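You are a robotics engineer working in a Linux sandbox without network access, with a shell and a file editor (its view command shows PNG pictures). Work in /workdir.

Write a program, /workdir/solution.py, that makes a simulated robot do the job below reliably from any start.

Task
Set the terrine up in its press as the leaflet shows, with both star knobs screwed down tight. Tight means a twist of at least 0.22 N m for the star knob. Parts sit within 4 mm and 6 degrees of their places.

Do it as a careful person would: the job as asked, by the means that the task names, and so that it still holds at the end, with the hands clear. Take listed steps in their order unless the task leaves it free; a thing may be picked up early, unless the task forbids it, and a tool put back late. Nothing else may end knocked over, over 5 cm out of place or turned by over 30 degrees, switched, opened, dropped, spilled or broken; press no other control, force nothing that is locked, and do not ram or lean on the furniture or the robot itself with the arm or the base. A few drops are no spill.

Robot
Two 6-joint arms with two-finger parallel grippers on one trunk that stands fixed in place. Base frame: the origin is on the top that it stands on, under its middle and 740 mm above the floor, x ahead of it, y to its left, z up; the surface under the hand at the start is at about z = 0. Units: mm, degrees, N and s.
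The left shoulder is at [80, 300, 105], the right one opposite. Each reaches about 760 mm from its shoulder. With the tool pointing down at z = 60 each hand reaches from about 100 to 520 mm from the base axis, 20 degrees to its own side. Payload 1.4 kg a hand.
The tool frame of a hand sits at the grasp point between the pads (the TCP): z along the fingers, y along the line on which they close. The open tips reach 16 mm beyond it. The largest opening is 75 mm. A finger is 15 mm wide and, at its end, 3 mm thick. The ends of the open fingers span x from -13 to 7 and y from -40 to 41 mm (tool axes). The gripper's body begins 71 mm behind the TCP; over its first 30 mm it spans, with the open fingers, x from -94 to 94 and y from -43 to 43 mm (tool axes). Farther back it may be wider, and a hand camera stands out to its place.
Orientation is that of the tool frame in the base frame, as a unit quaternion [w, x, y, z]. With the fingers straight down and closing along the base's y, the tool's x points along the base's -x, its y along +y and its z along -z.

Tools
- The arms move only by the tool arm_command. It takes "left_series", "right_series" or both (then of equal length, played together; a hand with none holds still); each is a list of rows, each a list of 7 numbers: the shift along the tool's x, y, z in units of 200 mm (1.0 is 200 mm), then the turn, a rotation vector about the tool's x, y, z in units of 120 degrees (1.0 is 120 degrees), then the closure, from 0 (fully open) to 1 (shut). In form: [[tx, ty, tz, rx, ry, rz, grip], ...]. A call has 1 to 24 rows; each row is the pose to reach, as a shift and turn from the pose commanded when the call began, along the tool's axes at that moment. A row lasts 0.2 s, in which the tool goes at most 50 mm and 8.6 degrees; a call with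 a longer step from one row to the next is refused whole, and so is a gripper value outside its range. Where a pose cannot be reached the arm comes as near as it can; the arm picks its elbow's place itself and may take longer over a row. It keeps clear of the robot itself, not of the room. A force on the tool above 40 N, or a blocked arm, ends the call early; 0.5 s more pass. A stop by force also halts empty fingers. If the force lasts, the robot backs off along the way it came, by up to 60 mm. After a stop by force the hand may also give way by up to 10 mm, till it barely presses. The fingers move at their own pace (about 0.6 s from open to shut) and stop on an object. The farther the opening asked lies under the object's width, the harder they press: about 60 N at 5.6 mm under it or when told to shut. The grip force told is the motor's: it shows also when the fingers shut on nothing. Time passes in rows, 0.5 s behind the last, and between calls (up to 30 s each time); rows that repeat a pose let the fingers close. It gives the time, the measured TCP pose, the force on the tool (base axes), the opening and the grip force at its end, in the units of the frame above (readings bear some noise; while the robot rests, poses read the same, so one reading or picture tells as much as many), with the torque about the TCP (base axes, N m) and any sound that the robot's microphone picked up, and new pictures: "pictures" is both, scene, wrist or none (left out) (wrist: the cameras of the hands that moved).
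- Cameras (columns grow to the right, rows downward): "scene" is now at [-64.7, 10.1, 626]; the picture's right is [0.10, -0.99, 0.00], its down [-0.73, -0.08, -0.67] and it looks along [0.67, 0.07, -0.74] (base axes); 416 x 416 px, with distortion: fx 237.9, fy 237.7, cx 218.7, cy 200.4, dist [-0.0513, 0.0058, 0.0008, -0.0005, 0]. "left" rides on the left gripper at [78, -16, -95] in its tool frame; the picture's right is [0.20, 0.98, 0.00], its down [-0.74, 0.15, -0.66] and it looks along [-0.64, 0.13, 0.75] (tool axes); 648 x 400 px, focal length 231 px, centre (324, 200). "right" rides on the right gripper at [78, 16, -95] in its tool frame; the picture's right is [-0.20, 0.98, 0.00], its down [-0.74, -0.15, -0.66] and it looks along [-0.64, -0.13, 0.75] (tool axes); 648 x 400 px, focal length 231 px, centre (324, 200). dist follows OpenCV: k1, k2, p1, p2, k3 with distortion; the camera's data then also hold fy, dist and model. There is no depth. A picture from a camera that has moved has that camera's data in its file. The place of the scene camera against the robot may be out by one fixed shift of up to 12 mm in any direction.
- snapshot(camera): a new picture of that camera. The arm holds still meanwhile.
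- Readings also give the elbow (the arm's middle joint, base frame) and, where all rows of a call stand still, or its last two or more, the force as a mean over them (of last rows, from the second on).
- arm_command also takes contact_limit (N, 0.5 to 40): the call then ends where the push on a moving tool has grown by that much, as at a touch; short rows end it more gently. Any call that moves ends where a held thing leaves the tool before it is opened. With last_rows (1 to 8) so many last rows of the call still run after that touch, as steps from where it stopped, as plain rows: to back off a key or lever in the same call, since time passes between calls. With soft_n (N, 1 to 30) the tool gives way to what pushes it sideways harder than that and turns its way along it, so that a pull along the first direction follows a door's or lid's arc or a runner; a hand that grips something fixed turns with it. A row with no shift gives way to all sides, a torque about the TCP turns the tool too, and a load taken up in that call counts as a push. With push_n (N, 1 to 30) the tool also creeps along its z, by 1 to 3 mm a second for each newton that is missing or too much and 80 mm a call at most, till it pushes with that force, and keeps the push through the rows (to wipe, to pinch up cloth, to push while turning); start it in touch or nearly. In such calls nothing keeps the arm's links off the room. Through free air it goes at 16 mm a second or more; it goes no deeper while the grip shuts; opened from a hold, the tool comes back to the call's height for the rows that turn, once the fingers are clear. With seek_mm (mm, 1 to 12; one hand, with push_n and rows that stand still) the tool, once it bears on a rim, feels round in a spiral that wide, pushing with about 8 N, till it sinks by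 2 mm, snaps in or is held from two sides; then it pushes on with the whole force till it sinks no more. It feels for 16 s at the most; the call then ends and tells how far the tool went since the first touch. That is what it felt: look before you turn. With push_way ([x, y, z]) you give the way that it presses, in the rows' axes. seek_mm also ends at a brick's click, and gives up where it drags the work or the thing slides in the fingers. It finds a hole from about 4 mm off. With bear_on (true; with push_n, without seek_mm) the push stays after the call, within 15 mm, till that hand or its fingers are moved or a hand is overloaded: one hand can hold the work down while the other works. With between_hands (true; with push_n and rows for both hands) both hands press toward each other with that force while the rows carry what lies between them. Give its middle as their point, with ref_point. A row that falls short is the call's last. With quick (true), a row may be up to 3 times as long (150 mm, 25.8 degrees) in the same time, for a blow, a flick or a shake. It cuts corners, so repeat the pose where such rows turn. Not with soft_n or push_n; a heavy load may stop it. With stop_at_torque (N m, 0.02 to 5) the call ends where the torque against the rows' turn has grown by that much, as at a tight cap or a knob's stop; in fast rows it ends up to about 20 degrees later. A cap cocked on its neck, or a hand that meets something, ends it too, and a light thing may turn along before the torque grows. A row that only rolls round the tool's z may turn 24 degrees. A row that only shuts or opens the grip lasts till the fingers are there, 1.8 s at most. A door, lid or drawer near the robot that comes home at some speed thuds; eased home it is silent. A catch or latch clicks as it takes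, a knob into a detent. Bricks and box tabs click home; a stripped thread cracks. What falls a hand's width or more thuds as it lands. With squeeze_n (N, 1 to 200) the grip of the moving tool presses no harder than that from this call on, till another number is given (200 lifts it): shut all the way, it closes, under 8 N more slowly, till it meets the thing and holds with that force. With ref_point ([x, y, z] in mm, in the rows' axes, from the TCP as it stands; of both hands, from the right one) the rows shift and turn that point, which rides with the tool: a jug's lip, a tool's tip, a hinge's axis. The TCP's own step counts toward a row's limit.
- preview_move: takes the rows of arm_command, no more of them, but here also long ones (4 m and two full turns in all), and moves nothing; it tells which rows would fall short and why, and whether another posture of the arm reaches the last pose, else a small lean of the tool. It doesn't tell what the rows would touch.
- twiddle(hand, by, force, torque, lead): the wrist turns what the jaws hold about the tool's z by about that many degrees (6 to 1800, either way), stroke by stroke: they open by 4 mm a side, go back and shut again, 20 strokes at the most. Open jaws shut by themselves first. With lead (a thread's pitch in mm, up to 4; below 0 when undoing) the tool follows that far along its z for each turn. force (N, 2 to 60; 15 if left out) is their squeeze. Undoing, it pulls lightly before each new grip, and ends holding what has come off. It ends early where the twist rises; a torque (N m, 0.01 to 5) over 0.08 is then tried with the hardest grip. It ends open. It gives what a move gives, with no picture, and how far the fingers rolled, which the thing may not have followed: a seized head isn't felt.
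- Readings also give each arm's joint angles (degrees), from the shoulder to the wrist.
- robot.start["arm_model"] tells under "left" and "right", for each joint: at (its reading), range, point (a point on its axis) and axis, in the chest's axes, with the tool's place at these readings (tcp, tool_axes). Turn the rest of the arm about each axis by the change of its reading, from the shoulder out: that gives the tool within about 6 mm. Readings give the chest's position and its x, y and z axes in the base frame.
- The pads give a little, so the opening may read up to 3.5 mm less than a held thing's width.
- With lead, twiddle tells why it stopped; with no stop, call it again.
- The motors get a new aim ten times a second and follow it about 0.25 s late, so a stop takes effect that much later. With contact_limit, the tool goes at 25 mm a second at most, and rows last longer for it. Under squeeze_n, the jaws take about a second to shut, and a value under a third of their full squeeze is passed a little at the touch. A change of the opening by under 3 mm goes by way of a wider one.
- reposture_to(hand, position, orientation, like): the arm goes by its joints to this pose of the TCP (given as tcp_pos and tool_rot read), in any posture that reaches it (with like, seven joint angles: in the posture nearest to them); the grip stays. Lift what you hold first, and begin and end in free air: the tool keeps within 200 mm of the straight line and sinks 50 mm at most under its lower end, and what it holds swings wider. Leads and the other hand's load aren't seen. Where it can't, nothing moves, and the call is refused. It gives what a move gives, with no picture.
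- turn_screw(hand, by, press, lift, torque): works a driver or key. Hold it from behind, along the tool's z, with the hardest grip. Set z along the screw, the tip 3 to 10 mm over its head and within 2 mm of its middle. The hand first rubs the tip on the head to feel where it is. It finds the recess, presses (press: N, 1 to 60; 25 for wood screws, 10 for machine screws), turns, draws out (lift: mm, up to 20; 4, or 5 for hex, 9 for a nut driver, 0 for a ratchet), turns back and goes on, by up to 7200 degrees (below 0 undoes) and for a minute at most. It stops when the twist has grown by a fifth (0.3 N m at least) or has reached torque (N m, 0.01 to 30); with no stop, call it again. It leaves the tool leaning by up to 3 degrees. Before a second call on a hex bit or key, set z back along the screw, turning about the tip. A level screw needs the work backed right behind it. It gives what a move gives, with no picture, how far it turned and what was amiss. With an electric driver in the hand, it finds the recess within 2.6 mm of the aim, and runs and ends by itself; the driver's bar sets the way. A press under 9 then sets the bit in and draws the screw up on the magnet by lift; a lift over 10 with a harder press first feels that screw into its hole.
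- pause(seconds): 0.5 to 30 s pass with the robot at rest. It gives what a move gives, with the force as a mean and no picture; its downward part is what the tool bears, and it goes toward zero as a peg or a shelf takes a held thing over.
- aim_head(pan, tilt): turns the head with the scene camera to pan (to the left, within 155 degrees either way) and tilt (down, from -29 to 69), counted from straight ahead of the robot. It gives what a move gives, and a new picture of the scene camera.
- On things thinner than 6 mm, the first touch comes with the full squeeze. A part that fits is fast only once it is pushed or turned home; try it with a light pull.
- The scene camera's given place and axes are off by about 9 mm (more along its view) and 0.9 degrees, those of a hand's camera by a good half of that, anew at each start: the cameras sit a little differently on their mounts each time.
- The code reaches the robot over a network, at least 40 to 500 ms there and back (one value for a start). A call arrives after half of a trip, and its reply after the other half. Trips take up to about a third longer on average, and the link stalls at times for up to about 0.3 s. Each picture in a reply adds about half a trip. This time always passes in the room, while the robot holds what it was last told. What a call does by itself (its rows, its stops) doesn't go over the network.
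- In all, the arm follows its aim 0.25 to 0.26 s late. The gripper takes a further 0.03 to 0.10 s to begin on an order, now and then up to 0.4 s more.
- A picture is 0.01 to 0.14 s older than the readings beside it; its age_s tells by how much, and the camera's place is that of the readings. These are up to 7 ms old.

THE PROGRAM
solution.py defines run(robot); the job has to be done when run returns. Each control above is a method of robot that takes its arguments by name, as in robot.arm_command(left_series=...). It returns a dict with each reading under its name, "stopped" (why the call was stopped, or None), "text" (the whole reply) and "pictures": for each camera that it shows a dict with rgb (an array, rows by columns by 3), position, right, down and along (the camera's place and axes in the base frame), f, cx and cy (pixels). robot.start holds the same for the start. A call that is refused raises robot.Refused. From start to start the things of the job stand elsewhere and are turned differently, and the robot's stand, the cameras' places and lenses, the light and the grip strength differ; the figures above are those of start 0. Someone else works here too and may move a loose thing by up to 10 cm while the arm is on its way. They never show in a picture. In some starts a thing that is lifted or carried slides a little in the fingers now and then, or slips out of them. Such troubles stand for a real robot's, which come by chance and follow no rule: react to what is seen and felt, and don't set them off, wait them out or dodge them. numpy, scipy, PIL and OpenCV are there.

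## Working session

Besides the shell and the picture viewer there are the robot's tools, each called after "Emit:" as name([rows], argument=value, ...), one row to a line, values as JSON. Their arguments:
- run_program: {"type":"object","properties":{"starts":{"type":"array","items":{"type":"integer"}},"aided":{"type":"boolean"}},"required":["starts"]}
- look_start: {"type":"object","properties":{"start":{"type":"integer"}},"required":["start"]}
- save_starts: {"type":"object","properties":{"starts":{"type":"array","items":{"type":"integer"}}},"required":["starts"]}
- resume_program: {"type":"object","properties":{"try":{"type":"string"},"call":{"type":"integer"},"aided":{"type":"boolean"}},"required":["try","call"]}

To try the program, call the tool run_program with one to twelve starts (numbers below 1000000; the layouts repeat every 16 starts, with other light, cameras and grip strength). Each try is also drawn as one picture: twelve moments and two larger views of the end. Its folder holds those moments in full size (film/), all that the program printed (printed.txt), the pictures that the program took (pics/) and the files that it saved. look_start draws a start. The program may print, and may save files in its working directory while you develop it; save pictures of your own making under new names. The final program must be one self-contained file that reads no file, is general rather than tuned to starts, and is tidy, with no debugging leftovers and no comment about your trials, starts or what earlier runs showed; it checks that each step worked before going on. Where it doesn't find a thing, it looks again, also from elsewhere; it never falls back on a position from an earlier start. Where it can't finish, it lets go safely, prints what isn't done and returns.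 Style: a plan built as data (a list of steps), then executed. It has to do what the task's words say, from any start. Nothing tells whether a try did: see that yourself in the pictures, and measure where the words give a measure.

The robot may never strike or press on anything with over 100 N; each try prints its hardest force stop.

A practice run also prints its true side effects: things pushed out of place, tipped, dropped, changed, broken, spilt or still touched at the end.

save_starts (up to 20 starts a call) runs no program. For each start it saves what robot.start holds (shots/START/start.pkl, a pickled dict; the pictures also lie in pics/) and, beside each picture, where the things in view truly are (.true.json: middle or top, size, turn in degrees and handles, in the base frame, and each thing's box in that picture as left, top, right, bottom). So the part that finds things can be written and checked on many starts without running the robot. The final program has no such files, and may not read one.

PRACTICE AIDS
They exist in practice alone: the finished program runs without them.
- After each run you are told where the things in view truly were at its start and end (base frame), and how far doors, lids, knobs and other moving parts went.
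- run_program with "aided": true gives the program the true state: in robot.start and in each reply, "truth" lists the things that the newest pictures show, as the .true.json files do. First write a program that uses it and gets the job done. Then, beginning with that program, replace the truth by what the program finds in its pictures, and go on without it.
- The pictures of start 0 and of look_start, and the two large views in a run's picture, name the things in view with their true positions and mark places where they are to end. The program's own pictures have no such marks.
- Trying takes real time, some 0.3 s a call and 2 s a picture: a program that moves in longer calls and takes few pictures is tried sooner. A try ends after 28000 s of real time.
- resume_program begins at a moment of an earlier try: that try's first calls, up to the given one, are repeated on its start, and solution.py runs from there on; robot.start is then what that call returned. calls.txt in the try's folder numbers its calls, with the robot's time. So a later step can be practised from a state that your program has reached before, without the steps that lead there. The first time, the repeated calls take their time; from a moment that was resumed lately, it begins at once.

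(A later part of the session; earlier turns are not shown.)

```bash
cd /workdir; cat src/e_arm.py src/f_room.py
```

```text
# ---------------------------------------------------------------- the robot

WIDEST = 75.0
# An arm's errors: the joints' zero points, their passing wobble, the camera's mount and the arm's foot.
ZEROS, WOBBLE, MOUNT, FOOT = slice(0, 6), slice(6, 12), slice(12, 18), slice(18, 24)
WOBBLE_SIZE = np.array([0.15, 0.13, 0.16, 0.22, 0.16, 0.16])
ARM_ERROR_SIZE = np.r_[1, 1, 1.2, 2.4, 2.2, 2.2, WOBBLE_SIZE, 5, 5, 6, 0.45, 0.45, 0.45, 3, 3, 2, 0.3, 0.3, 0.01]
HEAD_ERROR_SIZE = np.array([6, 6, 9, 0.7, 0.7, 0.7])


class Head:
    """The scene camera."""

    def __init__(self, robot, belief):
        self.robot, self.errors = robot, np.zeros(6)
        self.slot = belief.enlist(self, HEAD_ERROR_SIZE)
        self.wood = wood_colour(robot.start["pictures"]["scene"]["rgb"])

    def correct(self, change):
        self.errors += change

    def camera(self, picture, change=NO_CHANGE):
        return picture.pose @ twist(self.errors + change[..., self.slot])

    def snap(self, pan, tilt):
        return Picture(self.robot.aim_head(pan=pan, tilt=tilt)["pictures"]["scene"], self.wood)


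class Arm:
    """One arm: where it truly is, and moves that make up for its joints' friction and sag."""

    def __init__(self, robot, belief, name):
        self.robot, self.belief, self.name, self.side = robot, belief, name, SIDES[name]
        self.slot = belief.enlist(self, ARM_ERROR_SIZE)
        self.unlearn()
        self.wood = wood_colour(robot.start["pictures"][name]["rgb"])
        self.load, self.grasp, self.push, self.opening, self.q = None, None, None, WIDEST, None
        self.read(robot.start)
        self.aim, self.bend, self.opened, self.adrift = self.q, np.zeros(6), WIDEST, False
        self.fingers, self.mounts, self.barred = Thing(belief, "fingers"), [], []
        self.note_mount(robot.start["pictures"][name])

    @property
    def parked(self):
        return abs(self.q - PARKED).max() < 5

    def correct(self, change):
        self.errors += change

    def unlearn(self):
        self.errors = np.r_[np.zeros(21), 0.4 * self.side, -0.6, 0]
        self.belief.fade(self.slot, 0, ARM_ERROR_SIZE)

    def wobble(self, keep):
        """The joints' passing errors change; this share of them stays."""
        self.errors[WOBBLE] *= keep
        self.belief.fade(self.slot[WOBBLE], keep, WOBBLE_SIZE)

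    def foot(self, errors):
        return shoulder(self.side) @ twist(errors[..., FOOT]) @ inv(shoulder(self.side))

    def links(self, q, change=NO_CHANGE):
        errors = self.errors + change[..., self.slot]
        foot = self.foot(errors)
        return [foot @ link for link in links(self.side, q + errors[..., ZEROS] + errors[..., WOBBLE])]

    def tool(self, q):
        """The true pose of the tool when the joints read q."""
        return self.links(q)[2]

    def place(self, change=NO_CHANGE):
        return self.links(self.q, change)[2]

    def solve(self, tool):
        """What the joints read when the tool truly has this pose."""
        return backward(self.side, inv(self.foot(self.errors)) @ tool) - self.errors[ZEROS] - self.errors[WOBBLE]

    def posture(self, tool):
        """Like solve, but the tool leans outward, about its load, where the wrist's limit asks for that."""
        q = self.solve(tool)
        for _ in range(3):
            excess = np.clip(q[..., 3] - HIGHEST[3] + 1, 0, 20)
            pivot = frame(np.eye(3), (tool @ self.load.pose if self.load else tool)[..., :3, 3])
            pivot = pivot @ turn(Z, -self.side * q[..., 0])
            tool = pivot @ turn(Y, -excess / 1.35) @ inv(pivot) @ tool
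            q = self.solve(tool)
        return q

    def note_mount(self, data):
        """Works out where on the tool the pictures' data put the camera."""
        self.mounts.append(put(inv(forward(self.side, self.q)), np.array([data["position"]]))[0])
        self.mount = frame(lens(self.side)[:3, :3], np.median(self.mounts, 0))

    def lens(self, change=NO_CHANGE):
        return self.mount @ twist((self.errors + change[..., self.slot])[..., MOUNT])

    def camera(self, picture, change=NO_CHANGE):
        return self.links(picture.joints, change)[2] @ self.lens(change)

    def balls(self, q, opening, load=None):
        """The centres and radii of balls round the arm, hand and load."""
        forearm, wrist, tool = self.links(q)
        groups = [(tool, hand_balls(self.side, opening)), (wrist, WRIST_BALLS), (forearm, FOREARM_BALLS)]
        if load:
            groups.append((tool @ load.pose, load.shape.balls() - (0, 0, 0, FINE)))
        return (np.concatenate([put(pose, balls[:, :3]) for pose, balls in groups], -2),
                np.concatenate([balls[:, 3] for _, balls in groups]))

    def hulls(self):
        """Sets of points whose hulls hold the arm."""
        forearm, wrist, tool = self.links(self.q)
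        joints = [shift(z=-70) @ shoulder(self.side), shoulder(self.side), forearm, wrist @ shift(z=74),
                  tool @ shift(-20, 0, -110), tool @ shift(-10, 0, -20)]
        balls = [joint[:3, 3] + radius * BALL for joint, radius in zip(joints, (55, 55, 60, 75, 115, 50))]
        return [np.vstack(pair) for pair in zip(balls, balls[1:])]

    def sag(self, q):
        """How far each joint is bent by the load's weight or, with the load set down, by the push."""
        burden = -self.push if self.push is not None else self.load.part.weight if self.load else 0
        middle = self.load.pose @ shift(z=self.load.shape.height / 2) if self.load else np.eye(4)
        heights = (forward(self.side, q + np.vstack([np.eye(6), np.zeros(6)]) * 0.01) @ middle)[:, 2, 3]
        return burden * (heights[:6] - heights[6]) / np.radians(10) / STIFFNESS

    def read(self, reply):
        joints = np.array(reply[self.name + "_joint angles"])[[0, 1, 3, 4, 5, 6]]
        told = Rotation.from_quat(np.roll(reply[self.name + "_tool_rot"], -1))
        rotation = Rotation.concatenate([told, Rotation.from_matrix(forward(self.side, joints)[:3, :3])]).mean()
        q = backward(self.side, frame(rotation.as_matrix(), reply[self.name + "_tcp_pos"]))
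        if self.q is not None:
            way = abs(q - self.q).max()
            self.wobble(np.exp(-way / 25 - min(way, 0.5) / 4))
        self.q, self.width, self.reply = q, reply[self.name + "_gripper_width"], reply

    def command(self, aims, **options):
        """Plays the joint angles as rows; a new opening of the fingers comes first."""
        if self.opening != self.opened:
            aims, self.opened = [self.aim, *aims], self.opening
        for first in range(0, len(aims), 24):
            some = np.array(aims[first:first + 24])
            rows = untwist(inv(forward(self.side, self.aim)) @ forward(self.side, some)) / np.repeat([200, 120], 3)
            rows = np.c_[rows.round(7), np.full(len(rows), 1 - self.opening / WIDEST)].tolist()
            try:
                reply = self.robot.arm_command(**{self.name + "_series": rows}, **options)
            except self.robot.Refused as refusal:
                raise Trouble(f"the {self.name} arm refused a move: {refusal}") from None
            self.read(reply)
            self.aim = some[-1]
            if reply["stopped"] or "out of reach" in reply["text"]:
                self.aim, self.bend = self.q, np.zeros(6)
                if not reply["stopped"]:
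                    self.barred.append(self.q)
                elif "left the tool" in reply["stopped"]:
                    self.drop()
                raise Trouble(f"the {self.name} arm stopped: {reply['stopped'] or 'out of reach'}")

    def take_aim(self):
        """A stop leaves open what the robot is aiming at; a move to a given pose settles that.  For free air only."""
        tool = forward(self.side, self.aim)
        with suppress(self.robot.Refused):
            self.read(self.robot.reposture_to(
                hand=self.name, position=tool[:3, 3].tolist(), like=np.insert(self.aim, 2, 0).tolist(),
                orientation=np.roll(Rotation.from_matrix(tool[:3, :3]).as_quat(), 1).tolist()))
        self.adrift = False

    def follow(self, path, pace, steady=False, **options):
        """Goes through joint angles, at most pace mm a row, with each joint's aim ahead by its deadband.

        With steady, what the joints lag beyond their deadband now is made up for as well.
        """
        gap = self.aim - self.q - self.bend
        lead = np.clip(gap, -deadband(self.q), deadband(self.q))
        bias, q, aims = (gap - lead) * steady, self.q, [self.aim]
        for goal in path:
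            lead, self.bend = np.clip(lead + 5 * (goal - q), -deadband(goal), deadband(goal)), self.sag(goal)
            aim = np.clip(goal + lead + bias + self.bend, LOWEST - (1, 1, 5, 1, 1, 0), HIGHEST + (1, 1, 1, 1, 1, 0))
            poses = forward(self.side, np.linspace(aims[-1], aim, 9))
            steps = 8 * untwist(inv(poses[:-1]) @ poses[1:])
            count = max(norm(steps[:, :3], axis=1).max() / pace, abs(aim - aims[-1]).max() / 12,
                        norm(steps[:, 3:], axis=1).max() / min(8, 2 + pace / 4))
            aims += list(np.linspace(aims[-1], aim, int(count) + 2)[1:])
            q = goal
        easing = [aims[-1] + (aims[-2] - aims[-1]) * rest for rest in (0.45, 0.15, 0.03, 0)]
        self.command(aims[1:-1] + easing, **options)

    def trace(self, tools, pace, steady=False, **options):
        """Goes through true poses."""
        path = self.posture(tools)
        if leeway(path).min() < -3:
            raise Trouble(f"the {self.name} arm cannot reach that far")
        self.follow(path, pace, steady, **options)

    def glide(self, goal, pace=10, steady=False):
        """Goes straight to a true pose."""
        way = untwist(inv(self.place()) @ goal)
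        count = 1 + int(max(norm(way[:3]) / pace, norm(way[3:]) / 5))
        self.trace(self.place() @ twist(np.outer(np.arange(1, count + 1) / count, way)), pace * 2, steady)

    def settle(self, goal, within, tries):
        """Goes to a true pose in free air and closes in on it."""
        goal = self.tool(self.posture(goal))
        for attempt in range(tries):
            miss = self.place()[:3, 3] - goal[:3, 3]
            if norm(miss * (1, 1, 0.35)) < within and norm(untwist(inv(goal) @ self.place())[3:]) < 0.7 * within:
                return
            self.glide(goal, steady=attempt > 0)

    def grip(self, opening, squeeze=200):
        self.opening = opening
        self.command([self.aim] * 2, squeeze_n=squeeze)

    def holds(self):
        """Whether the fingers are as far apart as the grasp makes them."""
        return max(self.grasp.grip.width - 5, 1) < self.width < self.grasp.grip.width + 4

    def drop(self):
        """Notes that the load is gone."""
        if self.load:
            self.load.forget()
        self.load = None

    def relax(self):
        """Stops pushing or pulling on whatever the hand touches."""
        self.push, self.bend = None, np.zeros(6)
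        self.command(np.linspace(self.aim, self.q, 4)[1:])

    def snap(self):
        picture = Picture(self.robot.snapshot(camera=self.name)["pictures"][self.name], self.wood)
        self.note_mount(picture.data)
        self.q = picture.joints = backward(self.side, picture.pose @ inv(self.mount))
        back = inv(self.lens())
        for finger in ENDS:
            tip = np.array([(7, 0, 16), (7, 3, 16), (-2, 0, 15), (-8, 0, 12), (-18, 0, 0), (7, 7.5, -12), (-30, 7, -14)])
            root = np.array([(7, 0, -12), (7, 7.5, -12), (-30, 0, -14), (7, 0, -70), (7, 26, -54), (7, 26, -70),
                             (-62, 0, -50), (-94, 0, -62), (-94, 26, -70)])
            for corners in (tip, root):
                picture.cover(put(back, (corners + (0, self.width / 2, 0)) * (1, finger, 1)), 3)
        picture.cover(put(back, np.array([(x, y, z) for x in (-94, 8) for y in (-48, 48) for z in (-64, -95)])), 3)
        return picture

    def see_fingers(self):
        """Learns how the camera sits on the hand from a picture of the empty fingers."""
        picture, self.fingers.shape = self.snap(), Fingers(self.side, self.width)
        picture.covered[:] = 0
        self.belief.assume(self.fingers, np.eye(4), (0.2, 0.1, 0.2, 0.1, 0.1, 0.1), self)
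        self.belief.observe(self, picture, self.fingers)


# ---------------------------------------------------------------- keeping clear

FREE = 45.0  # a clearance that is as good as any
CELL = 4.0
MAP = np.stack(np.meshgrid(np.arange(-60, 800, CELL), np.arange(-800, 800, CELL), 0, indexing="ij"), -1)[:, :, 0]
CLUTTER_HEIGHT = 100.0  # how tall unknown things are taken to be
POLE = Shape([prism(48, 48, 48, 0, 25), prism(30, 30, 30, 0, 560)], [(circle(1), 0, DARK, FAR)])
ARM_FOOT = Shape([prism(38, 100, 10, 0, 6), prism(50, 50, 50, 0, 150)], [(circle(1), 0, DARK, FAR)])
ARM_POST = Shape([prism(75, 75, 75, 0, 460)], [(circle(1), 0, DARK, FAR)])


class Room:
    """The obstacles, and ways between them."""

    def __init__(self, things):
        self.things, self.clutter = things, np.full(MAP.shape[:2], 200.0)

    def note_clutter(self, taken):
        """Takes in on which cells of the map something unknown stands."""
        self.clutter = CELL * (ndimage.distance_transform_edt(~taken) - ndimage.distance_transform_edt(taken))

    def clutter_gaps(self, points, radii):
        """The gaps to the unknown things.  Their height is a guess, so they are shunned but never bar the way."""
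        cells = np.clip(((points - MAP[0, 0])[..., :2] / CELL).round().astype(int), 0, np.array(MAP.shape[:2]) - 1)
        beside = self.clutter[cells[..., 0], cells[..., 1]] + points[..., 2] / 6
        gaps = np.maximum(beside, points[..., 2] - CLUTTER_HEIGHT) - radii
        return np.maximum(gaps, np.clip(6.5 + gaps / 15, 3.5, 7))

    def clearance(self, arm, points, radii, skip=(), table=True):
        """The least gap between a set of balls and the room, for each set."""
        flat = points.reshape(-1, 3)
        gaps = np.minimum(flat[:, 2] if table else np.inf, np.full(len(flat), 200.0))
        solids = [(thing.shape, thing.place()) for thing in self.things
                  if (thing.found or thing.kind == "press") and not thing.held and thing not in skip]
        solids += [(POLE, np.eye(4)), (ARM_FOOT, shift(60, 300 * arm.side)), (ARM_POST, shift(50, -310 * arm.side))]
        for shape, pose in solids:
            local = put(inv(pose), flat)
            near = (abs(local - (0, 0, shape.height / 2)) < np.r_[shape.half, shape.height / 2] + 80).all(1)
            gaps[near] = np.minimum(gaps[near], shape.distance(local[near]))
        gaps = np.minimum(gaps.reshape(points.shape[:-1]) - radii, self.clutter_gaps(points, radii))
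        return np.minimum(gaps.min(-1), FREE)

    def gaps(self, arm, q, opening, load=None, skip=()):
        return self.clearance(arm, *arm.balls(q, opening, load), skip)

    def rate(self, arm, tools, opening, skip, give, slack=0):
        """The cost of each row of tool poses: infinite out of reach or in collision, high close to either.

        give tells for each pose of a row by how much it may ask for more than the wrist's limit.
        Postures at which the arm has once fallen short are shunned.
        """
        q = arm.solve(tools)
        room = leeway(q - np.outer(give, np.eye(6)[3])).min(-1) + slack
        cost, able = np.full(room.shape, np.inf), room > 2.5
        if able.any():
            gap = self.gaps(arm, q[able], opening, skip=skip).min(-1) + slack
            cost[able] = np.where(gap > 3, 60 / np.maximum(gap, 3) + 40 / room[able], np.inf)
        for barred in arm.barred:
            cost += 30 * (abs(q - barred).max(-1) < 15).any(-1)
        return cost + 0.5 * np.maximum(q[..., 3].max(-1) - HIGHEST[3], 0)

    def leg_costs(self, arm, starts, goals, floor):
        """The cost of going straight, by the joints, from each start to its goal."""
        starts, goals = np.broadcast_arrays(starts, goals)
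        sweep = (abs(goals - starts) * (8, 8, 6, 4, 3, 2.5)).max(-1)
        q = np.linspace(starts, goals, 3 + int(sweep.max() / 18))
        points, radii = arm.balls(q, max(arm.width, arm.opening), arm.load)
        gaps = self.clearance(arm, points, radii)
        pain = 1 + 25 * (1 - gaps / FREE) ** 3
        if arm.load:
            pain += (tilt_of(arm.tool(q) @ arm.load.pose) / arm.load.part.lean) ** 2
        steps = norm(np.diff(points, axis=0), axis=-1).max(-1)
        cost = ((pain[1:] + pain[:-1]) / 2 * steps).sum(0)
        return np.where((gaps.min(0) < floor) | (leeway(q[1:-1]).min(0) < -2), np.inf, cost)

    def way_points(self, arm, q, spread, floor):
        """Postures above or inward of q that can be reached straight from it, with the cost of that."""
        count = 30
        raised = shift(*(RANDOM.normal(size=(2, count)) * 25 * spread), RANDOM.uniform(15, 130, count)) @ arm.tool(q)
        bends = RANDOM.uniform((-8, -35, -20, -22, -8, -15), (8, 3, 20, 8, 8, 15), (count, 6)) * spread
        bends[:, 3] -= bends[:, 1] + bends[:, 2]
        posts = np.vstack([arm.solve(raised), q + bends, np.r_[q[0], READY[1:5], q[5]]])
        posts = np.vstack([q, posts[leeway(posts) > 1]])
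        costs = self.leg_costs(arm, q, posts, floor)
        merit = costs + 25 * (FREE - self.gaps(arm, posts, max(arm.width, arm.opening), arm.load))
        merit -= 2 * np.minimum(arm.tool(posts)[:, 2, 3], 230) * RANDOM.uniform(0, 3, len(posts))
        best = np.r_[0, 1 + np.argsort(merit[1:])[:6]]
        return posts[best], costs[best]

    def travel(self, arm, goal):
        """Takes the arm to the joint angles of the goal, slowly where it is close to something."""
        opening, corners = max(arm.width, arm.opening), None
        floor = min(6, self.gaps(arm, np.array([arm.q, goal]), opening, arm.load).min() - 1.5)
        for spread in (1, 1, 1.5, 1.5, 2, 2, 2.5, 2.5):
            (outs, out_costs), (ins, in_costs) = (self.way_points(arm, q, spread, floor) for q in (arm.q, goal))
            costs = out_costs[:, None] + self.leg_costs(arm, outs[:, None], ins, floor) + in_costs
            if np.isfinite(costs.min()):
                i, j = np.unravel_index(costs.argmin(), costs.shape)
                corners = [arm.q, outs[i], ins[j], goal]
                break
        if corners is None:
            raise Trouble(f"no free way for the {arm.name} arm")
        fine = np.vstack([np.linspace(a, b, 2 + int(abs(b - a).max() * 3)) for a, b in zip(corners, corners[1:])])
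        points, radii = arm.balls(fine, opening, arm.load)
        gaps = ndimage.minimum_filter1d(self.clearance(arm, points, radii), 15)
        pace = np.clip(gaps * 0.9, 8, 30 if arm.load else 40)
        rows = np.r_[0, np.cumsum(norm(np.diff(points, axis=0), axis=-1).max(-1) / pace[1:])]
        marks = np.searchsorted(rows, np.linspace(0, rows[-1], 2 + int(rows[-1]))[1:-1])
        arm.follow(np.vstack([fine[marks], goal]), 44)
```

```bash
cd /workdir; cat src/d_belief.py src/z_dev.py
```

```text
# ---------------------------------------------------------------- what the robot believes

NO_CHANGE = np.zeros(144)  # room for the whole state of the filter
FIT_ERROR = np.array([0.2, 0.2, 0.25, 0.15, 0.15, 0.08])
ON_TABLE = np.array([1, 1, 0.02, 0.02, 0.02, 0.6])
LEAST_SUPPORT, NO_SUPPORT = 0.4, 0.27  # the shares of its edges that show a thing to be there, or not


class Thing:
    """A part.  Its pose is in the frame of its carrier: a hand, the press or, with none, the base."""

    def __init__(self, belief, kind):
        self.kind, self.shape, self.part = kind, SHAPES.get(kind), PARTS.get(kind)
        self.pose, self.carrier, self.found, self.support = np.eye(4), None, False, 0
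        self.slot = belief.enlist(self, np.ones(6))

    @property
    def held(self):
        return isinstance(self.carrier, Arm)

    @property
    def known(self):
        return self.found and (not isinstance(self.carrier, Thing) or self.carrier.known)

    def correct(self, change):
        self.pose = self.pose @ twist(change)

    def forget(self):
        """Keeps only where it was last believed to be."""
        self.pose, self.carrier, self.found = self.place(), None, False

    def place(self, change=NO_CHANGE):
        pose = self.pose @ twist(change[..., self.slot])
        return self.carrier.place(change) @ pose if self.carrier else pose

    def scatter(self, sizes):
        """The covariance, in its own axes, of shifts and turns along and about its carrier's axes."""
        if not self.held:
            return scatter(self.pose, sizes)
        axes = untwist(inv(self.pose) @ twist(np.eye(6) * 0.01) @ self.pose).T * 100
        return (axes * np.square(sizes)) @ axes.T


class Forecast:
    """What is expected of a pose that is a function of the filter's state, and how surely."""

    def __init__(self, belief, function):
        self.belief, self.function, self.pose = belief, function, function(NO_CHANGE)
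        self.slopes = untwist(inv(self.pose) @ function(np.eye(len(belief.covariance)) * 0.01)).T * 100

    def spread(self):
        return self.slopes @ self.belief.covariance @ self.slopes.T + np.diag(FIT_ERROR ** 2)

    def learn(self, offset, information):
        """Takes in a measurement, given by the offset that is likeliest with it and by its information."""
        cross, spread = self.belief.covariance @ self.slopes.T, self.spread()
        gain, change = cross @ np.linalg.inv(spread), np.zeros(len(cross))
        for _ in range(3):
            change += gain @ (offset - untwist(inv(self.pose) @ self.function(change)))
        drop = cross @ information @ np.linalg.solve(np.eye(6) + spread @ information, cross.T)
        self.belief.covariance -= (drop + drop.T) / 2
        for member in self.belief.members:
            member.correct(change[member.slot])


class Belief:
    """A Kalman filter over the errors of the cameras and arms and the poses of the things."""

    def __init__(self):
        self.members, self.covariance = [], np.zeros((0, 0))

    def enlist(self, member, sizes):
        first = len(self.covariance)
        self.members.append(member)
        self.covariance = np.pad(self.covariance, (0, len(sizes)))
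        self.covariance[first:, first:] = np.diag(sizes ** 2)
        return np.arange(first, len(self.covariance))

    def backup(self):
        return deepcopy((self.covariance, [{name: value for name, value in vars(member).items()
                                            if name in ("errors", "pose")} for member in self.members]))

    def restore(self, backup):
        self.covariance, estimates = deepcopy(backup)
        for member, estimate in zip(self.members, estimates):
            vars(member).update(estimate)

    def fade(self, slot, keep, sizes):
        self.covariance[slot] *= keep
        self.covariance[:, slot] *= keep
        self.covariance[slot, slot] += (1 - keep ** 2) * np.square(sizes)

    def doubt(self, thing, sizes):
        """Allows that a thing has moved on its carrier."""
        self.covariance[np.ix_(thing.slot, thing.slot)] += thing.scatter(sizes)

    def assume(self, thing, pose, sizes, carrier=None):
        thing.pose, thing.carrier, thing.found = pose, carrier, True
        self.fade(thing.slot, 0, 0.01)
        self.doubt(thing, sizes)

    def hand_over(self, thing, carrier, sizes):
        """Gives a thing, where it is, to another carrier."""
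        forecast = Forecast(self, lambda change: inv(carrier.place(change)) @ thing.place(change)
                            if carrier else thing.place(change))
        self.covariance[thing.slot] = forecast.slopes @ self.covariance
        self.covariance[:, thing.slot] = self.covariance @ forecast.slopes.T
        thing.pose, thing.carrier = forecast.pose, carrier
        self.doubt(thing, sizes)

    def constrain(self, thing, pose, sizes):
        """Learns that a thing has a pose on its carrier, give or take the sizes."""
        forecast = Forecast(self, lambda change: thing.pose @ twist(change[..., thing.slot]))
        spread, slack = forecast.spread(), thing.scatter(sizes)
        forecast.learn(spread @ np.linalg.solve(spread + slack, untwist(inv(thing.pose) @ pose)), np.linalg.inv(slack))

    def observe(self, eye, picture, thing, others=(), drifts=(), least=LEAST_SUPPORT):
        """Measures a thing in a picture; it may have drifted in one of the given ways.

        Tells whether it is there, or None if the picture leaves that open.
        """
        forecast = Forecast(self, lambda change: inv(eye.camera(picture, change)) @ thing.place(change))
        others = [(other.shape, forecast.pose @ inv(thing.place()) @ other.place()) for other in others]

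        def fit_after(drift):
            return Sighting(picture, thing.shape, forecast.pose, forecast.spread() + thing.scatter(drift), others).fit()

        thing.support, drift = 0, np.zeros(6)
        fit = fit_after(drift)
        if not fit or fit.length < 20:
            return None
        for sizes in drifts:
            moved = fit.support < 0.85 and fit_after(sizes)
            if moved and moved.length > 0.7 * fit.length and moved.support > max(fit.support, 0.45) + 0.1:
                fit, drift = moved, sizes
        thing.support = fit.support
        if fit.support > least:
            self.doubt(thing, drift)
            forecast.learn(fit.offset, fit.information)
            return True
        return None if fit.support > NO_SUPPORT else False


import pickle, time, traceback, sys
np.set_printoptions(precision=1, suppress=True, linewidth=250)
LOG, CALLS, NOW = [], [0], {}
NAMES = {'terrine press': 'press', 'drip tray': 'tray', 'terrine mould': 'mould', 'pressing plate': 'plate', 'bridge bar': 'bar', 'pusher block': 'block', 'star knob': 'knob'}
OUT = open('say.txt', 'w')
_print = print
def say(*a): _print('[%d]' % CALLS[0], *[round(float(x), 2) if isinstance(x, float) else x for x in a], file=OUT, flush=True)
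def print(*a): say('PRINT', *a); _print('[%d]' % CALLS[0], *[str(x)[:130] for x in a])
class Spy:
    def __init__(s, r): s.r = r; s.start = r.start; s.Refused = r.Refused; s.truth = r.start.get('truth')
    def __getattr__(s, n):
        def f(**k):
            if CALLS[0] > 950: raise SystemExit('too long')
            o = getattr(s.r, n)(**k); CALLS[0] += 1
            if o.get('pictures'): s.truth = o.get('truth')
            odd = [l for l in o['text'].split('\n') if l and not l.startswith(('left_', 'right_', 'chest', 'head', 'time', 'left joints allow', 'right joints allow'))]
            if o.get('stopped') or (odd and n == 'arm_command'): say('   REPLY:', o.get('stopped'), odd)
            return o
        return f
def wrap(cls, name, after):
    old = getattr(cls, name)
    def new(s, *a, **k):
        t0 = time.process_time(); r = old(s, *a, **k); after(s, r, time.process_time() - t0, *a, **k); return r
    setattr(cls, name, new)
_cmd = Arm.command
def cmd(s, aims, **k):
    q0, a0 = s.q, s.aim
    try: _cmd(s, aims, **k)
    finally:
        who = [f.name for f in traceback.extract_stack(limit=7)[:-1] if f.name not in ('new', 'follow', 'trace')][-3:]
        f, tq, d = s.reply[s.name + '_wrist_force'], s.reply[s.name + '_wrist_torque'], NOW.get('descent')
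        LOG.append(dict(kind='move', n=CALLS[0], h=s.name, who=who, q0=q0, a0=a0, aims=np.array(aims), q=s.q, sag=s.bend, load=s.load and (s.load.kind, s.load.pose), w=s.width, f=f, tq=tq, err=s.errors.copy()))
        if d and s.load is d.thing and 'travel' not in who: say('      mv', '.'.join(who), untwist(d.offset()), 'F', f, 'w', s.width)
        elif 'tighten' in who: say('      mv', '.'.join(who), s.place()[:3, 3], 'yaw %.1f' % yaw_of(s.place() @ turn(Z, 90)), 'F', f, 'T', tq, 'w', s.width, s.reply[s.name + '_gripper_force'])
Arm.command = cmd
wrap(Descent, '__init__', lambda s, *a: NOW.update(descent=s))
wrap(Descent, 'step_aside', lambda s, *a: say('   ASIDE', untwist(s.aside)))
wrap(Job, 'sits_well', lambda s, r, t, th, step: say('   SEAT', th.kind, r, th.pose[:3, 3], 'yaw %.1f tilt %.1f' % (yaw_of(th.pose), tilt_of(th.pose))))
def chosen(s, c, t, th, *a): say('CHOOSE', th.kind, c.cost, c.arm and (c.arm.name, c.grip[:4], untwist(inv(DOWN) @ c.reach)[3:]), '%.1fs' % t)
wrap(Planner, 'choose', chosen); wrap(Planner, 'turning', chosen)
wrap(Planner, 'relay', lambda s, r, t, *a: say('RELAY', r[0], r[1] is not None and (r[1][:2, 3], round(yaw_of(r[1]))), '%.1fs' % t))
FITS = []
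wrap(Sighting, 'fit', lambda s, f, t: FITS.append((s, f)))
_obs = Belief.observe
def obs(s, eye, picture, thing, others=(), *a, **k):
    t0 = time.process_time(); FITS.clear(); r = _obs(s, eye, picture, thing, others, *a, **k); S, f = FITS[0]
    tr = [t for t in (eye.robot.truth or []) if NAMES.get(t['name']) == thing.kind]; p = thing.place(); c = put(p, np.array([[0, 0, getattr(thing.shape, 'height', 0) / 2]]))[0]
    t = min(tr, key=lambda t: norm(c - t['centre']), default=None)
    say('   obs', getattr(eye, 'name', 'head'), thing.kind + '*' * thing.held, {True: 'OK', False: 'FAIL', None: 'none'}[r], f and ('s%.2f l%d' % (f.support, f.length)), f and f.offset, *['wide s%.2f' % g.support + (' %s' % g.offset if g.support > f.support + 0.1 else '') for _, g in FITS[1:] if g],
        'at', c, *(['err', c - t['centre'], 'yaw %.1f' % ((yaw_of(p) - t['yaw'] + 180 / getattr(thing.part, 'turns', 2)) % (360 / getattr(thing.part, 'turns', 2)) - 180 / getattr(thing.part, 'turns', 2)), 'tilt', t['tilt']] if t else []))
    if thing.kind != 'fingers': LOG.append(dict(kind='obs', n=CALLS[0], h=getattr(eye, 'name', 'head'), thing=thing.kind, held=thing.held, data=picture.data, wood=eye.wood, covered=np.packbits(picture.covered), seen=S.seen, spread=S.spread, others=[(o.kind, p) for o, (_, p) in zip(others, S.others)], fit=f and tuple(f), ok=bool(r), truth=eye.robot.truth, w=getattr(eye, 'width', 0), place=p, err=eye.errors.copy(), camera=eye.camera(picture)))
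    return r
Belief.observe = obs
wrap(Head, 'snap', lambda s, p, t, *a: LOG.append(dict(kind='scene', n=CALLS[0], data=p.data, wood=s.wood, truth=s.robot.truth, q=[arm.q for arm in NOW['job'].arms], aim=a)))
_adopt = Finder.adopt
def adopt(s, thing, finds, least):
    finds = sorted(finds, key=lambda f: -f.merit); r = _adopt(s, thing, finds, least)
    say('ADOPT', thing.kind, least, r and (thing.place()[:3, 3], round(yaw_of(thing.place())), round(tilt_of(thing.place()))), *['%.2f%s' % (f.merit, f.pose[:3, 3].round().astype(int)) for f in finds[:5]])
    return r
Finder.adopt = adopt
wrap(Arm, 'snap', lambda s, p, t: LOG.append(dict(kind='wrist', n=CALLS[0], h=s.name, data=p.data, wood=s.wood, covered=np.packbits(p.covered), camera=s.camera(p))))
def run(robot):
    t0 = time.time()
    try:
        NOW['job'] = job = Job(Spy(robot)); job.run()
    finally:
        print('real %.0f cpu %.0f' % (time.time() - t0, time.process_time())); pickle.dump(LOG, open('log.pkl', 'wb'))
```

```bash
cd /workdir; cat src/g_planner.py src/h_survey.py
```

```text
# ---------------------------------------------------------------- choosing how to take a part

# A grip: the point (x, y) between the pads, the height of the finger tips, the direction of the tool,
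# the width of what is gripped, the opening to come with, and how much less it is liked than the best one.
Grip = namedtuple("Grip", "x y height yaw width opening cost")
# A part: its weight in N, how far it may lean when carried, how many turns leave it the same, its grips,
# how far the tool may be tilted, and how far the fingers may be rolled against its sides when they take it.
Part = namedtuple("Part", "weight lean turns grips tilt rolls")
PARTS = {
    "tray": Part(1.0, 15, 2, [Grip(x, s * 41.25, 5.5, 0, 2.5, 28, abs(x) / 4) for s in ENDS for x in (0, -20, 20)],
                 48, (0, -5, 5)),
    "mould": Part(4.6, 10, 2, [Grip(x, 0, 28, 0, 56, 75, abs(x) / 2) for x in (0, -12, 12, -24, 24)],
                  48, (0, -6, 6, -12, 12, -18, 18, -24, 24, -30, 30)),
    "plate": Part(0.8, 20, 2, [Grip(x, 0, 14, 0, 14, 44, abs(x) / 3) for x in (0, -7, 7)]
                  + [Grip(0, 0, 20, 90, 36, 52, 10)], 48, (0, -6, 6, -12, 12)),
    "block": Part(0.2, 30, 24, [Grip(0, 0, 14, 0, 25, 56, 0)], 48, (0,)),
    "bar": Part(2.4, 12, 2, [Grip(0, 0, 1, 0, 28, 46, 0)], 36, (0, -4, 4, -8, 8, -12, 12)),
    "knob": Part(0.2, 30, 5, [Grip(2, 0, 7, yaw, 40, 68, 0) for yaw in (90, 270)], 42, (0,)),
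}
STROKE, FIRST_STROKE = 72, 90  # how far a knob is turned at a time
Grasps = namedtuple("Grasps", "grips reaches holds costs")
Choice = namedtuple("Choice", "cost arm grip reach hold")
NO_CHOICE = Choice(np.inf, None, None, None, None)


def turns(count):
    return turn(Z, np.arange(count) * 360 / count)


def backed(tool, far):
    """The tool drawn back along its fingers and up."""
    return shift(z=0.45 * far) @ tool @ shift(z=-0.65 * far)


def grasps(kind):
    """For each way to take a part: its grip, the tool's pose on it before and after lifting, and a cost."""
    part, found = PARTS[kind], []
    for grip, roll, tilt in product(part.grips, part.rolls, range(-part.tilt, part.tilt + 1, 6)):
        hold = turn(Z, grip.yaw) @ turn(Y, -tilt) @ DOWN
        pad = put(hold, np.array([(-3.0, 0, 4)]))[0]
        hold[:3, 3] = grip.x - pad[0], grip.y - pad[1], grip.height - put(hold, FINGER_TIP)[:, 2].min()
        pivot = shift(grip.x, grip.y, grip.height + 4) @ turn(Z, grip.yaw)
        reach = pivot @ turn(X, roll) @ inv(pivot) @ hold
        reach[2, 3] += max(0, 1 + grip.opening / 2 * abs(np.sin(np.radians(roll))) - grip.height)
        balls = hand_balls(1, grip.opening)
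        if (SHAPES[kind].distance(put(reach, balls[:, :3])) - balls[:, 3]).min() > FINE:
            flat_view = max(0, 1 - (hold @ lens(1))[2, 3] / 90)
            found.append((grip, reach, hold, grip.cost + (tilt / 17) ** 2 + 1.8 * abs(roll) + 25 * flat_view))
    grips, *rest = zip(*found)
    return Grasps(grips, *map(np.array, rest))


class Planner:
    """Picks arms, grasps and places to stand."""

    def __init__(self, room, arms):
        self.room, self.arms, self.whim = room, arms, 0.0
        self.grasps = {kind: grasps(kind) for kind in PARTS}

    def viewpoints(self, arm, centre, count):
        """Postures, far apart, from which the hand's camera sees a point above the fingers."""
        draw = RANDOM.uniform((-180, -55, -30, -0.4, -0.55, 220), (180, 20, 30, 0.4, -0.3, 360), (4000, 6)).T
        tools = turn(Z, draw[0]) @ turn(Y, draw[1]) @ turn(X, draw[2]) @ DOWN
        rays = np.c_[draw[3], draw[4], np.ones(4000)]
        rays *= (draw[5] / norm(rays, axis=1))[:, None]
        tools[:, :3, 3] = centre - put(tools @ arm.lens(), rays[:, None])[:, 0]
        q = arm.solve(tools)
        q = q[(leeway(q) > 6) & (tools[:, 2, 3] > 110) & (abs(q[:, 0]) < 100) & (q[:, 1] > -35)][:300]
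        q = q[self.room.gaps(arm, q, WIDEST) >= 40] if len(q) else q
        if not len(q):
            return []
        chosen = [q[norm(q - arm.q, axis=1).argmin()]]
        while len(chosen) < count:
            apart = np.min([norm((q - other) * (1, 1.5, 1.5, 1.5, 1.5, 0.4), axis=1) for other in chosen], 0)
            chosen.append(q[np.argsort(apart)[int(0.9 * len(q))]])
        return chosen

    def best_ways(self, arm, thing, ways, stages, openings, slack=0):
        """For each grasp: its least cost and the turn of the part that gives it.

        Each stage of the move holds tool poses, by grasp and turn, and their give.
        """
        poses, give = zip(*stages)
        tools, openings = np.stack(poses, 2), np.array(openings)
        cost = np.empty(tools.shape[:2])
        for opening in set(openings):
            some = openings == opening
            cost[some] = self.room.rate(arm, tools[some], opening, [thing], give, slack)
        cost += RANDOM.uniform(0, self.whim, cost.shape)
        return cost.min(1), ways[cost.argmin(1)]

    def taking(self, arm, thing, grips, reaches):
        ways = turns(thing.part.turns)
        tools = thing.place() @ ways @ reaches[:, None]
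        stages = [(tools, 0), (shift(z=25) @ tools, 7), (backed(tools, 65), 18)]
        return self.best_ways(arm, thing, ways, stages, [grip.opening for grip in grips])

    def giving(self, arm, thing, pose, entry, grips, holds, slack=0):
        screwed = thing.kind == "knob" and entry > 0
        ways = turns(40 if screwed else thing.part.turns)
        tools = [pose @ turn(Z, -angle) @ ways @ holds[:, None] for angle in range(0, 1 + screwed * FIRST_STROKE, 45)]
        stages = [(tool, 0) for tool in tools] + [(backed(tools[-1], 40), 18)]
        stages.append((shift(z=entry + 14) @ tools[0], 12 if thing.kind == "bar" else 5))
        return self.best_ways(arm, thing, ways, stages, [min(grip.width + 14, WIDEST) for grip in grips], slack)

    def choose(self, thing, goal, entry):
        """The best way to carry a thing to a goal in one go."""
        (grips, reaches, holds, costs), best = self.grasps[thing.kind], NO_CHOICE
        for arm in self.arms:
            taking, ways = self.taking(arm, thing, grips, reaches)
            able = np.flatnonzero(np.isfinite(taking))
            if len(able):
                total = (costs + taking)[able] + 3 * arm.parked
                total += self.giving(arm, thing, goal, entry, [grips[i] for i in able], holds[able])[0]
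                i = able[total.argmin()]
                if total.min() < best.cost:
                    best = Choice(total.min(), arm, grips[i], ways[i] @ reaches[i], ways[i] @ holds[i])
        return best

    def turning(self, knob):
        """The best way to work a knob that is on its stud."""
        (grips, reaches, _, costs), ways, best = self.grasps[knob.kind], turns(knob.part.turns), NO_CHOICE
        tools = [knob.place() @ turn(Z, -share * STROKE) @ ways @ reaches[:, None] for share in (0, 0.5, 1)]
        stages = [(tool, 0) for tool in tools] + [(backed(tools[0], 40), 18)]
        for arm in self.arms:
            cost, way = self.best_ways(arm, knob, ways, stages, [56] * len(grips))
            cost += costs + 8 * arm.parked
            i = cost.argmin()
            if cost[i] < best.cost:
                best = Choice(cost[i], arm, grips[i], way[i] @ reaches[i], None)
        return best

    def free_spots(self, thing):
        """Poses on the table at which a thing would stand clear of everything else."""
        yaws = np.arange(0, 180, 15) if thing.part.turns == 2 else np.zeros(1)
        x, y, yaw = np.meshgrid(np.arange(150, 500, 30), np.arange(-480, 500, 30), yaws)
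        spots = shift(x.ravel(), y.ravel()) @ turn(Z, yaw.ravel())
        balls = thing.shape.balls()
        points = put(spots, balls[:, :3])
        gaps = np.min([self.room.clearance(arm, points, balls[:, 3], [thing], table=False) for arm in self.arms], 0)
        return RANDOM.permutation(spots[gaps > 18])[:500]

    def spot_costs(self, arm, thing, spots, grips, holds, costs):
        """For each spot: the least cost of having the thing there in one of the best of these grasps."""
        total = np.full(len(spots), np.inf)
        for i in np.argsort(costs)[:10]:
            if np.isfinite(costs[i]):
                tools = spots[:, None] @ turns(min(thing.part.turns, 8)) @ holds[i]
                stages = np.stack([tools, backed(tools, 65)], 2)
                cost = self.room.rate(arm, stages, grips[i].opening, [thing], (0, 18))
                total = np.minimum(total, costs[i] + cost.min(1))
        return total + norm(spots[:, :2, 3] - thing.place()[:2, 3], axis=1) / 200

    def relay(self, thing, goal, entry):
        """A spot on the table to which one grasp takes a thing, and from which another takes it to its goal."""
        (grips, reaches, holds, costs), spots = self.grasps[thing.kind], self.free_spots(thing)
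        there = onward = np.full(len(spots), np.inf)
        for arm in self.arms:
            taking = costs + self.taking(arm, thing, grips, reaches)[0]
            giving = costs + self.giving(arm, thing, goal, entry, grips, holds)[0]
            there = np.minimum(there, self.spot_costs(arm, thing, spots, grips, holds, taking))
            onward = np.minimum(onward, self.spot_costs(arm, thing, spots, grips, holds, giving))
        return min(zip(there + onward, spots), key=lambda pair: pair[0], default=(np.inf, None))

    def resting_place(self, arm):
        """A spot on the table for what an arm holds."""
        spots = self.free_spots(arm.load)
        costs = self.spot_costs(arm, arm.load, spots, [arm.grasp.grip], [inv(arm.load.pose)], [0])
        if not np.isfinite(costs).any():
            raise Trouble(f"there is no room to put the {arm.load.kind} down")
        return spots[costs.argmin()]


# ---------------------------------------------------------------- finding things

# How a thing shows from above: its tint, its half sizes and the heights between which it is that wide;
# how many such patches are tried, how far off a patch may put it, and its pose when it rests like that.
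Look = namedtuple("Look", "tint a b heights count error rest", defaults=(5, (6, 6, 0.1, 0.1, 0.1, 4), np.eye(4)))
LOOKS = {
    "leaflet": [Look(LIGHT, 215, 20, (0,), 16, (15, 15, 3, 0.6, 0.6, 4))],
    "press": [Look(LIGHT, 135, 58, (0, 10))],
    "tray": [Look(LIGHT, 95, 42, (0, 20))],
    "mould": [Look(ORANGE, 80, 28, (0, 60))],
    "bar": [Look(LIGHT, 133, 14, (0, 12))],
    "plate": [Look(LIGHT, 75, 23, (0, 9))],
    "block": [Look(BLUE, 12, 12, (0, 40))],
    "knob": [Look(DARK, 19, 19, (11, 24), 5, (6, 6, 0.1, 0.1, 0.1, 25))],
}
Find = namedtuple("Find", "merit pose carrier eye picture")
SURE, LIKELY = 1.27, 1.1  # merits of a find: how well it fills its stencil plus the share of its edges seen
ASKEW = np.array([0, 0, 3, 3, 3, 0])  # how a part may sit on the press
HUNCH = 0.65  # stands in for the stencil where a thing is looked for at a given place


def stencil(look, yaw):
    """Weights that add up a footprint and take off what lies along its four sides."""
    margin = 9 + look.a / 10
    marks = CELL * np.arange(-(half := int((np.hypot(look.a, look.b) + margin) / CELL) + 1), half + 1)
    spots = abs(np.stack(np.meshgrid(marks, marks, indexing="ij"), -1) @ turn(Z, yaw)[:2, :2]) - (look.a, look.b)
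    within, beyond = ramp(spots, 0, -CELL), ramp(spots, 1, 1 + CELL) * ramp(spots, margin + CELL, margin)
    inside, ends, sides = within.prod(-1), beyond[..., 0] * within[..., 1], within[..., 0] * beyond[..., 1]
    return inside / inside.sum() - ends / ends.sum() / 2 - sides / sides.sum() / 2


def from_above(picture, camera, image, height):
    """An image of the picture's size, redrawn on the map at some height; what is not in view is nan."""
    points = put(inv(camera), MAP + (0, 0, height))
    pixels = picture.project(points)
    return np.where(picture.shows(pixels) & (points[..., 2] > 30), pick(image.astype(np.float32), pixels), np.nan)


def patches(picture, camera, look):
    """How well, and where on the table, patches have the tint and outline of a thing; y points off the camera."""
    tinted = likeness(picture.image, look.tint)
    solid = np.nan_to_num(np.min([from_above(picture, camera, tinted, z) for z in look.heights], 0), nan=0.4)
    yaws = np.arange(0, 180, 5 if look.a > 50 else 15) if look.a > look.b else [0]
    scores = np.array([cv2.filter2D(solid, -1, stencil(look, yaw)) for yaw in yaws])
    best = scores.max(0) + RANDOM.uniform(0, 1e-4, solid.shape)
    peaks = np.argwhere((best == ndimage.maximum_filter(best, 9)) & (best > 0.3))
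    found = []
    for i, j in sorted(peaks, key=lambda cell: -best[tuple(cell)])[:look.count]:
        spot = shift(*MAP[i, j]) @ turn(Z, yaws[scores[:, i, j].argmax()])
        found.append((best[i, j], spot @ turn(Z, 180 * (put(inv(spot), camera[None, :3, 3])[0, 1] > 0))))
    return found


class Finder:
    """Looks for things in views, which are pairs of a camera and its picture."""

    def __init__(self, belief, room):
        self.belief, self.room, self.hunches, self.refuted = belief, room, [], []
        self.leaflets = [Thing(belief, "leaflet") for _ in range(3)]

    @property
    def missing(self):
        return [thing for thing in self.room.things if not thing.found]

    def others(self, thing):
        return [other for other in self.room.things if other.known and other is not thing]

    def taken(self, thing, pose):
        """Whether a pose would put a thing into the middle of another; on the press only its twin counts."""
        middle = put(pose, np.array([(*thing.shape.prisms[0, :2], max(6, thing.shape.height / 5))]))
        return any(other.shape.distance(put(inv(other.place()), middle))[0] < 4
                   for other in self.others(thing) if pose[2, 3] < 8 or other.kind == thing.kind)

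    def doubts(self, thing, pose):
        """How often a close look has not shown such a thing there."""
        return sum(kind == thing.kind and norm(place - pose[:3, 3]) < 25 for kind, place in self.refuted)

    def search(self, thing, views):
        """Fits a thing's edges to every patch that looks like it, and to every hunch."""
        for eye, picture in views:
            camera, looks = eye.camera(picture), LOOKS[thing.kind]
            others = [(other.shape, inv(camera) @ other.place()) for other in self.others(thing)]
            guesses = [(score, spot @ look.rest, look.error, None)
                       for look in looks for score, spot in patches(picture, camera, look)]
            guesses += [(HUNCH, pose, np.add(looks[0].error, ASKEW * bool(carrier)), carrier)
                        for kind, pose, carrier in self.hunches if kind == thing.kind]
            for score, pose, error, carrier in guesses:
                within_reach = np.hypot(pose[0, 3] - 60, abs(pose[1, 3]) - 300) < 700
                if (within_reach or not thing.part) and not self.taken(thing, pose):
                    fit = Sighting(picture, thing.shape, inv(camera) @ pose, scatter(pose, error), others).fit()
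                    if fit and fit.length > 20:
                        pose = pose @ twist(fit.offset)
                        yield Find(score + fit.support - 0.12 * self.doubts(thing, pose), pose, carrier, eye, picture)

    def adopt(self, thing, finds, least):
        """Takes the best find as a thing's pose, if it has that much merit, and tells whether it has."""
        finds = [find for find in finds if find.merit > least and not self.taken(thing, find.pose)]
        if finds:
            _, pose, carrier, eye, picture = max(finds, key=lambda find: find.merit)
            if thing.kind == "press" and pose[:3, 0] @ thing.pose[:3, 0] < 0:
                pose = pose @ turn(Z, 180)
            if carrier:
                self.belief.assume(thing, inv(carrier.place()) @ pose, 4 * ON_TABLE + ASKEW, carrier)
            else:
                self.belief.assume(thing, pose, (50, 50, 0.1, 0.1, 0.1, 30))
                forecast = Forecast(self.belief, lambda change: inv(eye.camera(picture, change)) @ thing.place(change))
                forecast.learn(np.zeros(6), np.linalg.inv(thing.scatter((3, 3, 99, 99, 99, 3))))
        return bool(finds)

    def measure(self, thing, views):
        return [self.belief.observe(eye, picture, thing, self.others(thing)) for eye, picture in views]

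    def find_leaflets(self, views):
        """Adds the leaflets that stand about to the obstacles, once."""
        finds = list(self.search(self.leaflets[0], views)) if self.leaflets else []
        while self.leaflets:
            leaflet = self.leaflets.pop()
            if self.adopt(leaflet, finds, SURE):
                self.room.things.append(leaflet)

    def review(self, views):
        """Checks the press, and keeps only a hunch of each loose part, since someone may have moved it."""
        for thing in self.room.things:
            if thing.kind == "press" and thing.found:
                seen = self.measure(thing, views)
                if False in seen and True not in seen:
                    thing.forget()
            elif thing.part and thing.found and not thing.carrier:
                self.hunches.append((thing.kind, thing.place(), None))
                thing.forget()

    def scan(self, views, least):
        for thing in self.missing:
            if self.adopt(thing, self.search(thing, views), least):
                self.measure(thing, views)

    def foreign(self, picture, camera):
        """The map of what is neither bare table nor a known thing, in one picture."""
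        red, green, blue = np.moveaxis(np.log(cv2.GaussianBlur(picture.image, (0, 0), 0.8) + 0.03), -1, 0)
        bare = (abs(red - green) < 0.1) & (blue - green > -0.25) & (blue - red < 0.13) & (green > -1.1)
        picture = copy(picture)
        picture.covered = picture.covered.copy()
        solids = [(thing.shape, thing.place()) for thing in self.room.things if thing.known]
        for shape, pose in solids + [(POLE, np.eye(4))] + [(ARM_FOOT, shift(60, 300 * s)) for s in ENDS]:
            for corners in shape.corners.reshape(-1, 8, 3):
                picture.cover(put(inv(camera) @ pose, corners), 5)
        return from_above(picture, camera, ~bare, 0)

    def map_clutter(self, views):
        maps = [self.foreign(picture, eye.camera(picture)) for eye, picture in views]
        taken = np.nan_to_num(np.fmin.reduce(maps)) > 0.5
        taken = ndimage.binary_closing(ndimage.binary_opening(taken, iterations=2), iterations=3)
        self.room.note_clutter(ndimage.binary_fill_holes(taken))
```

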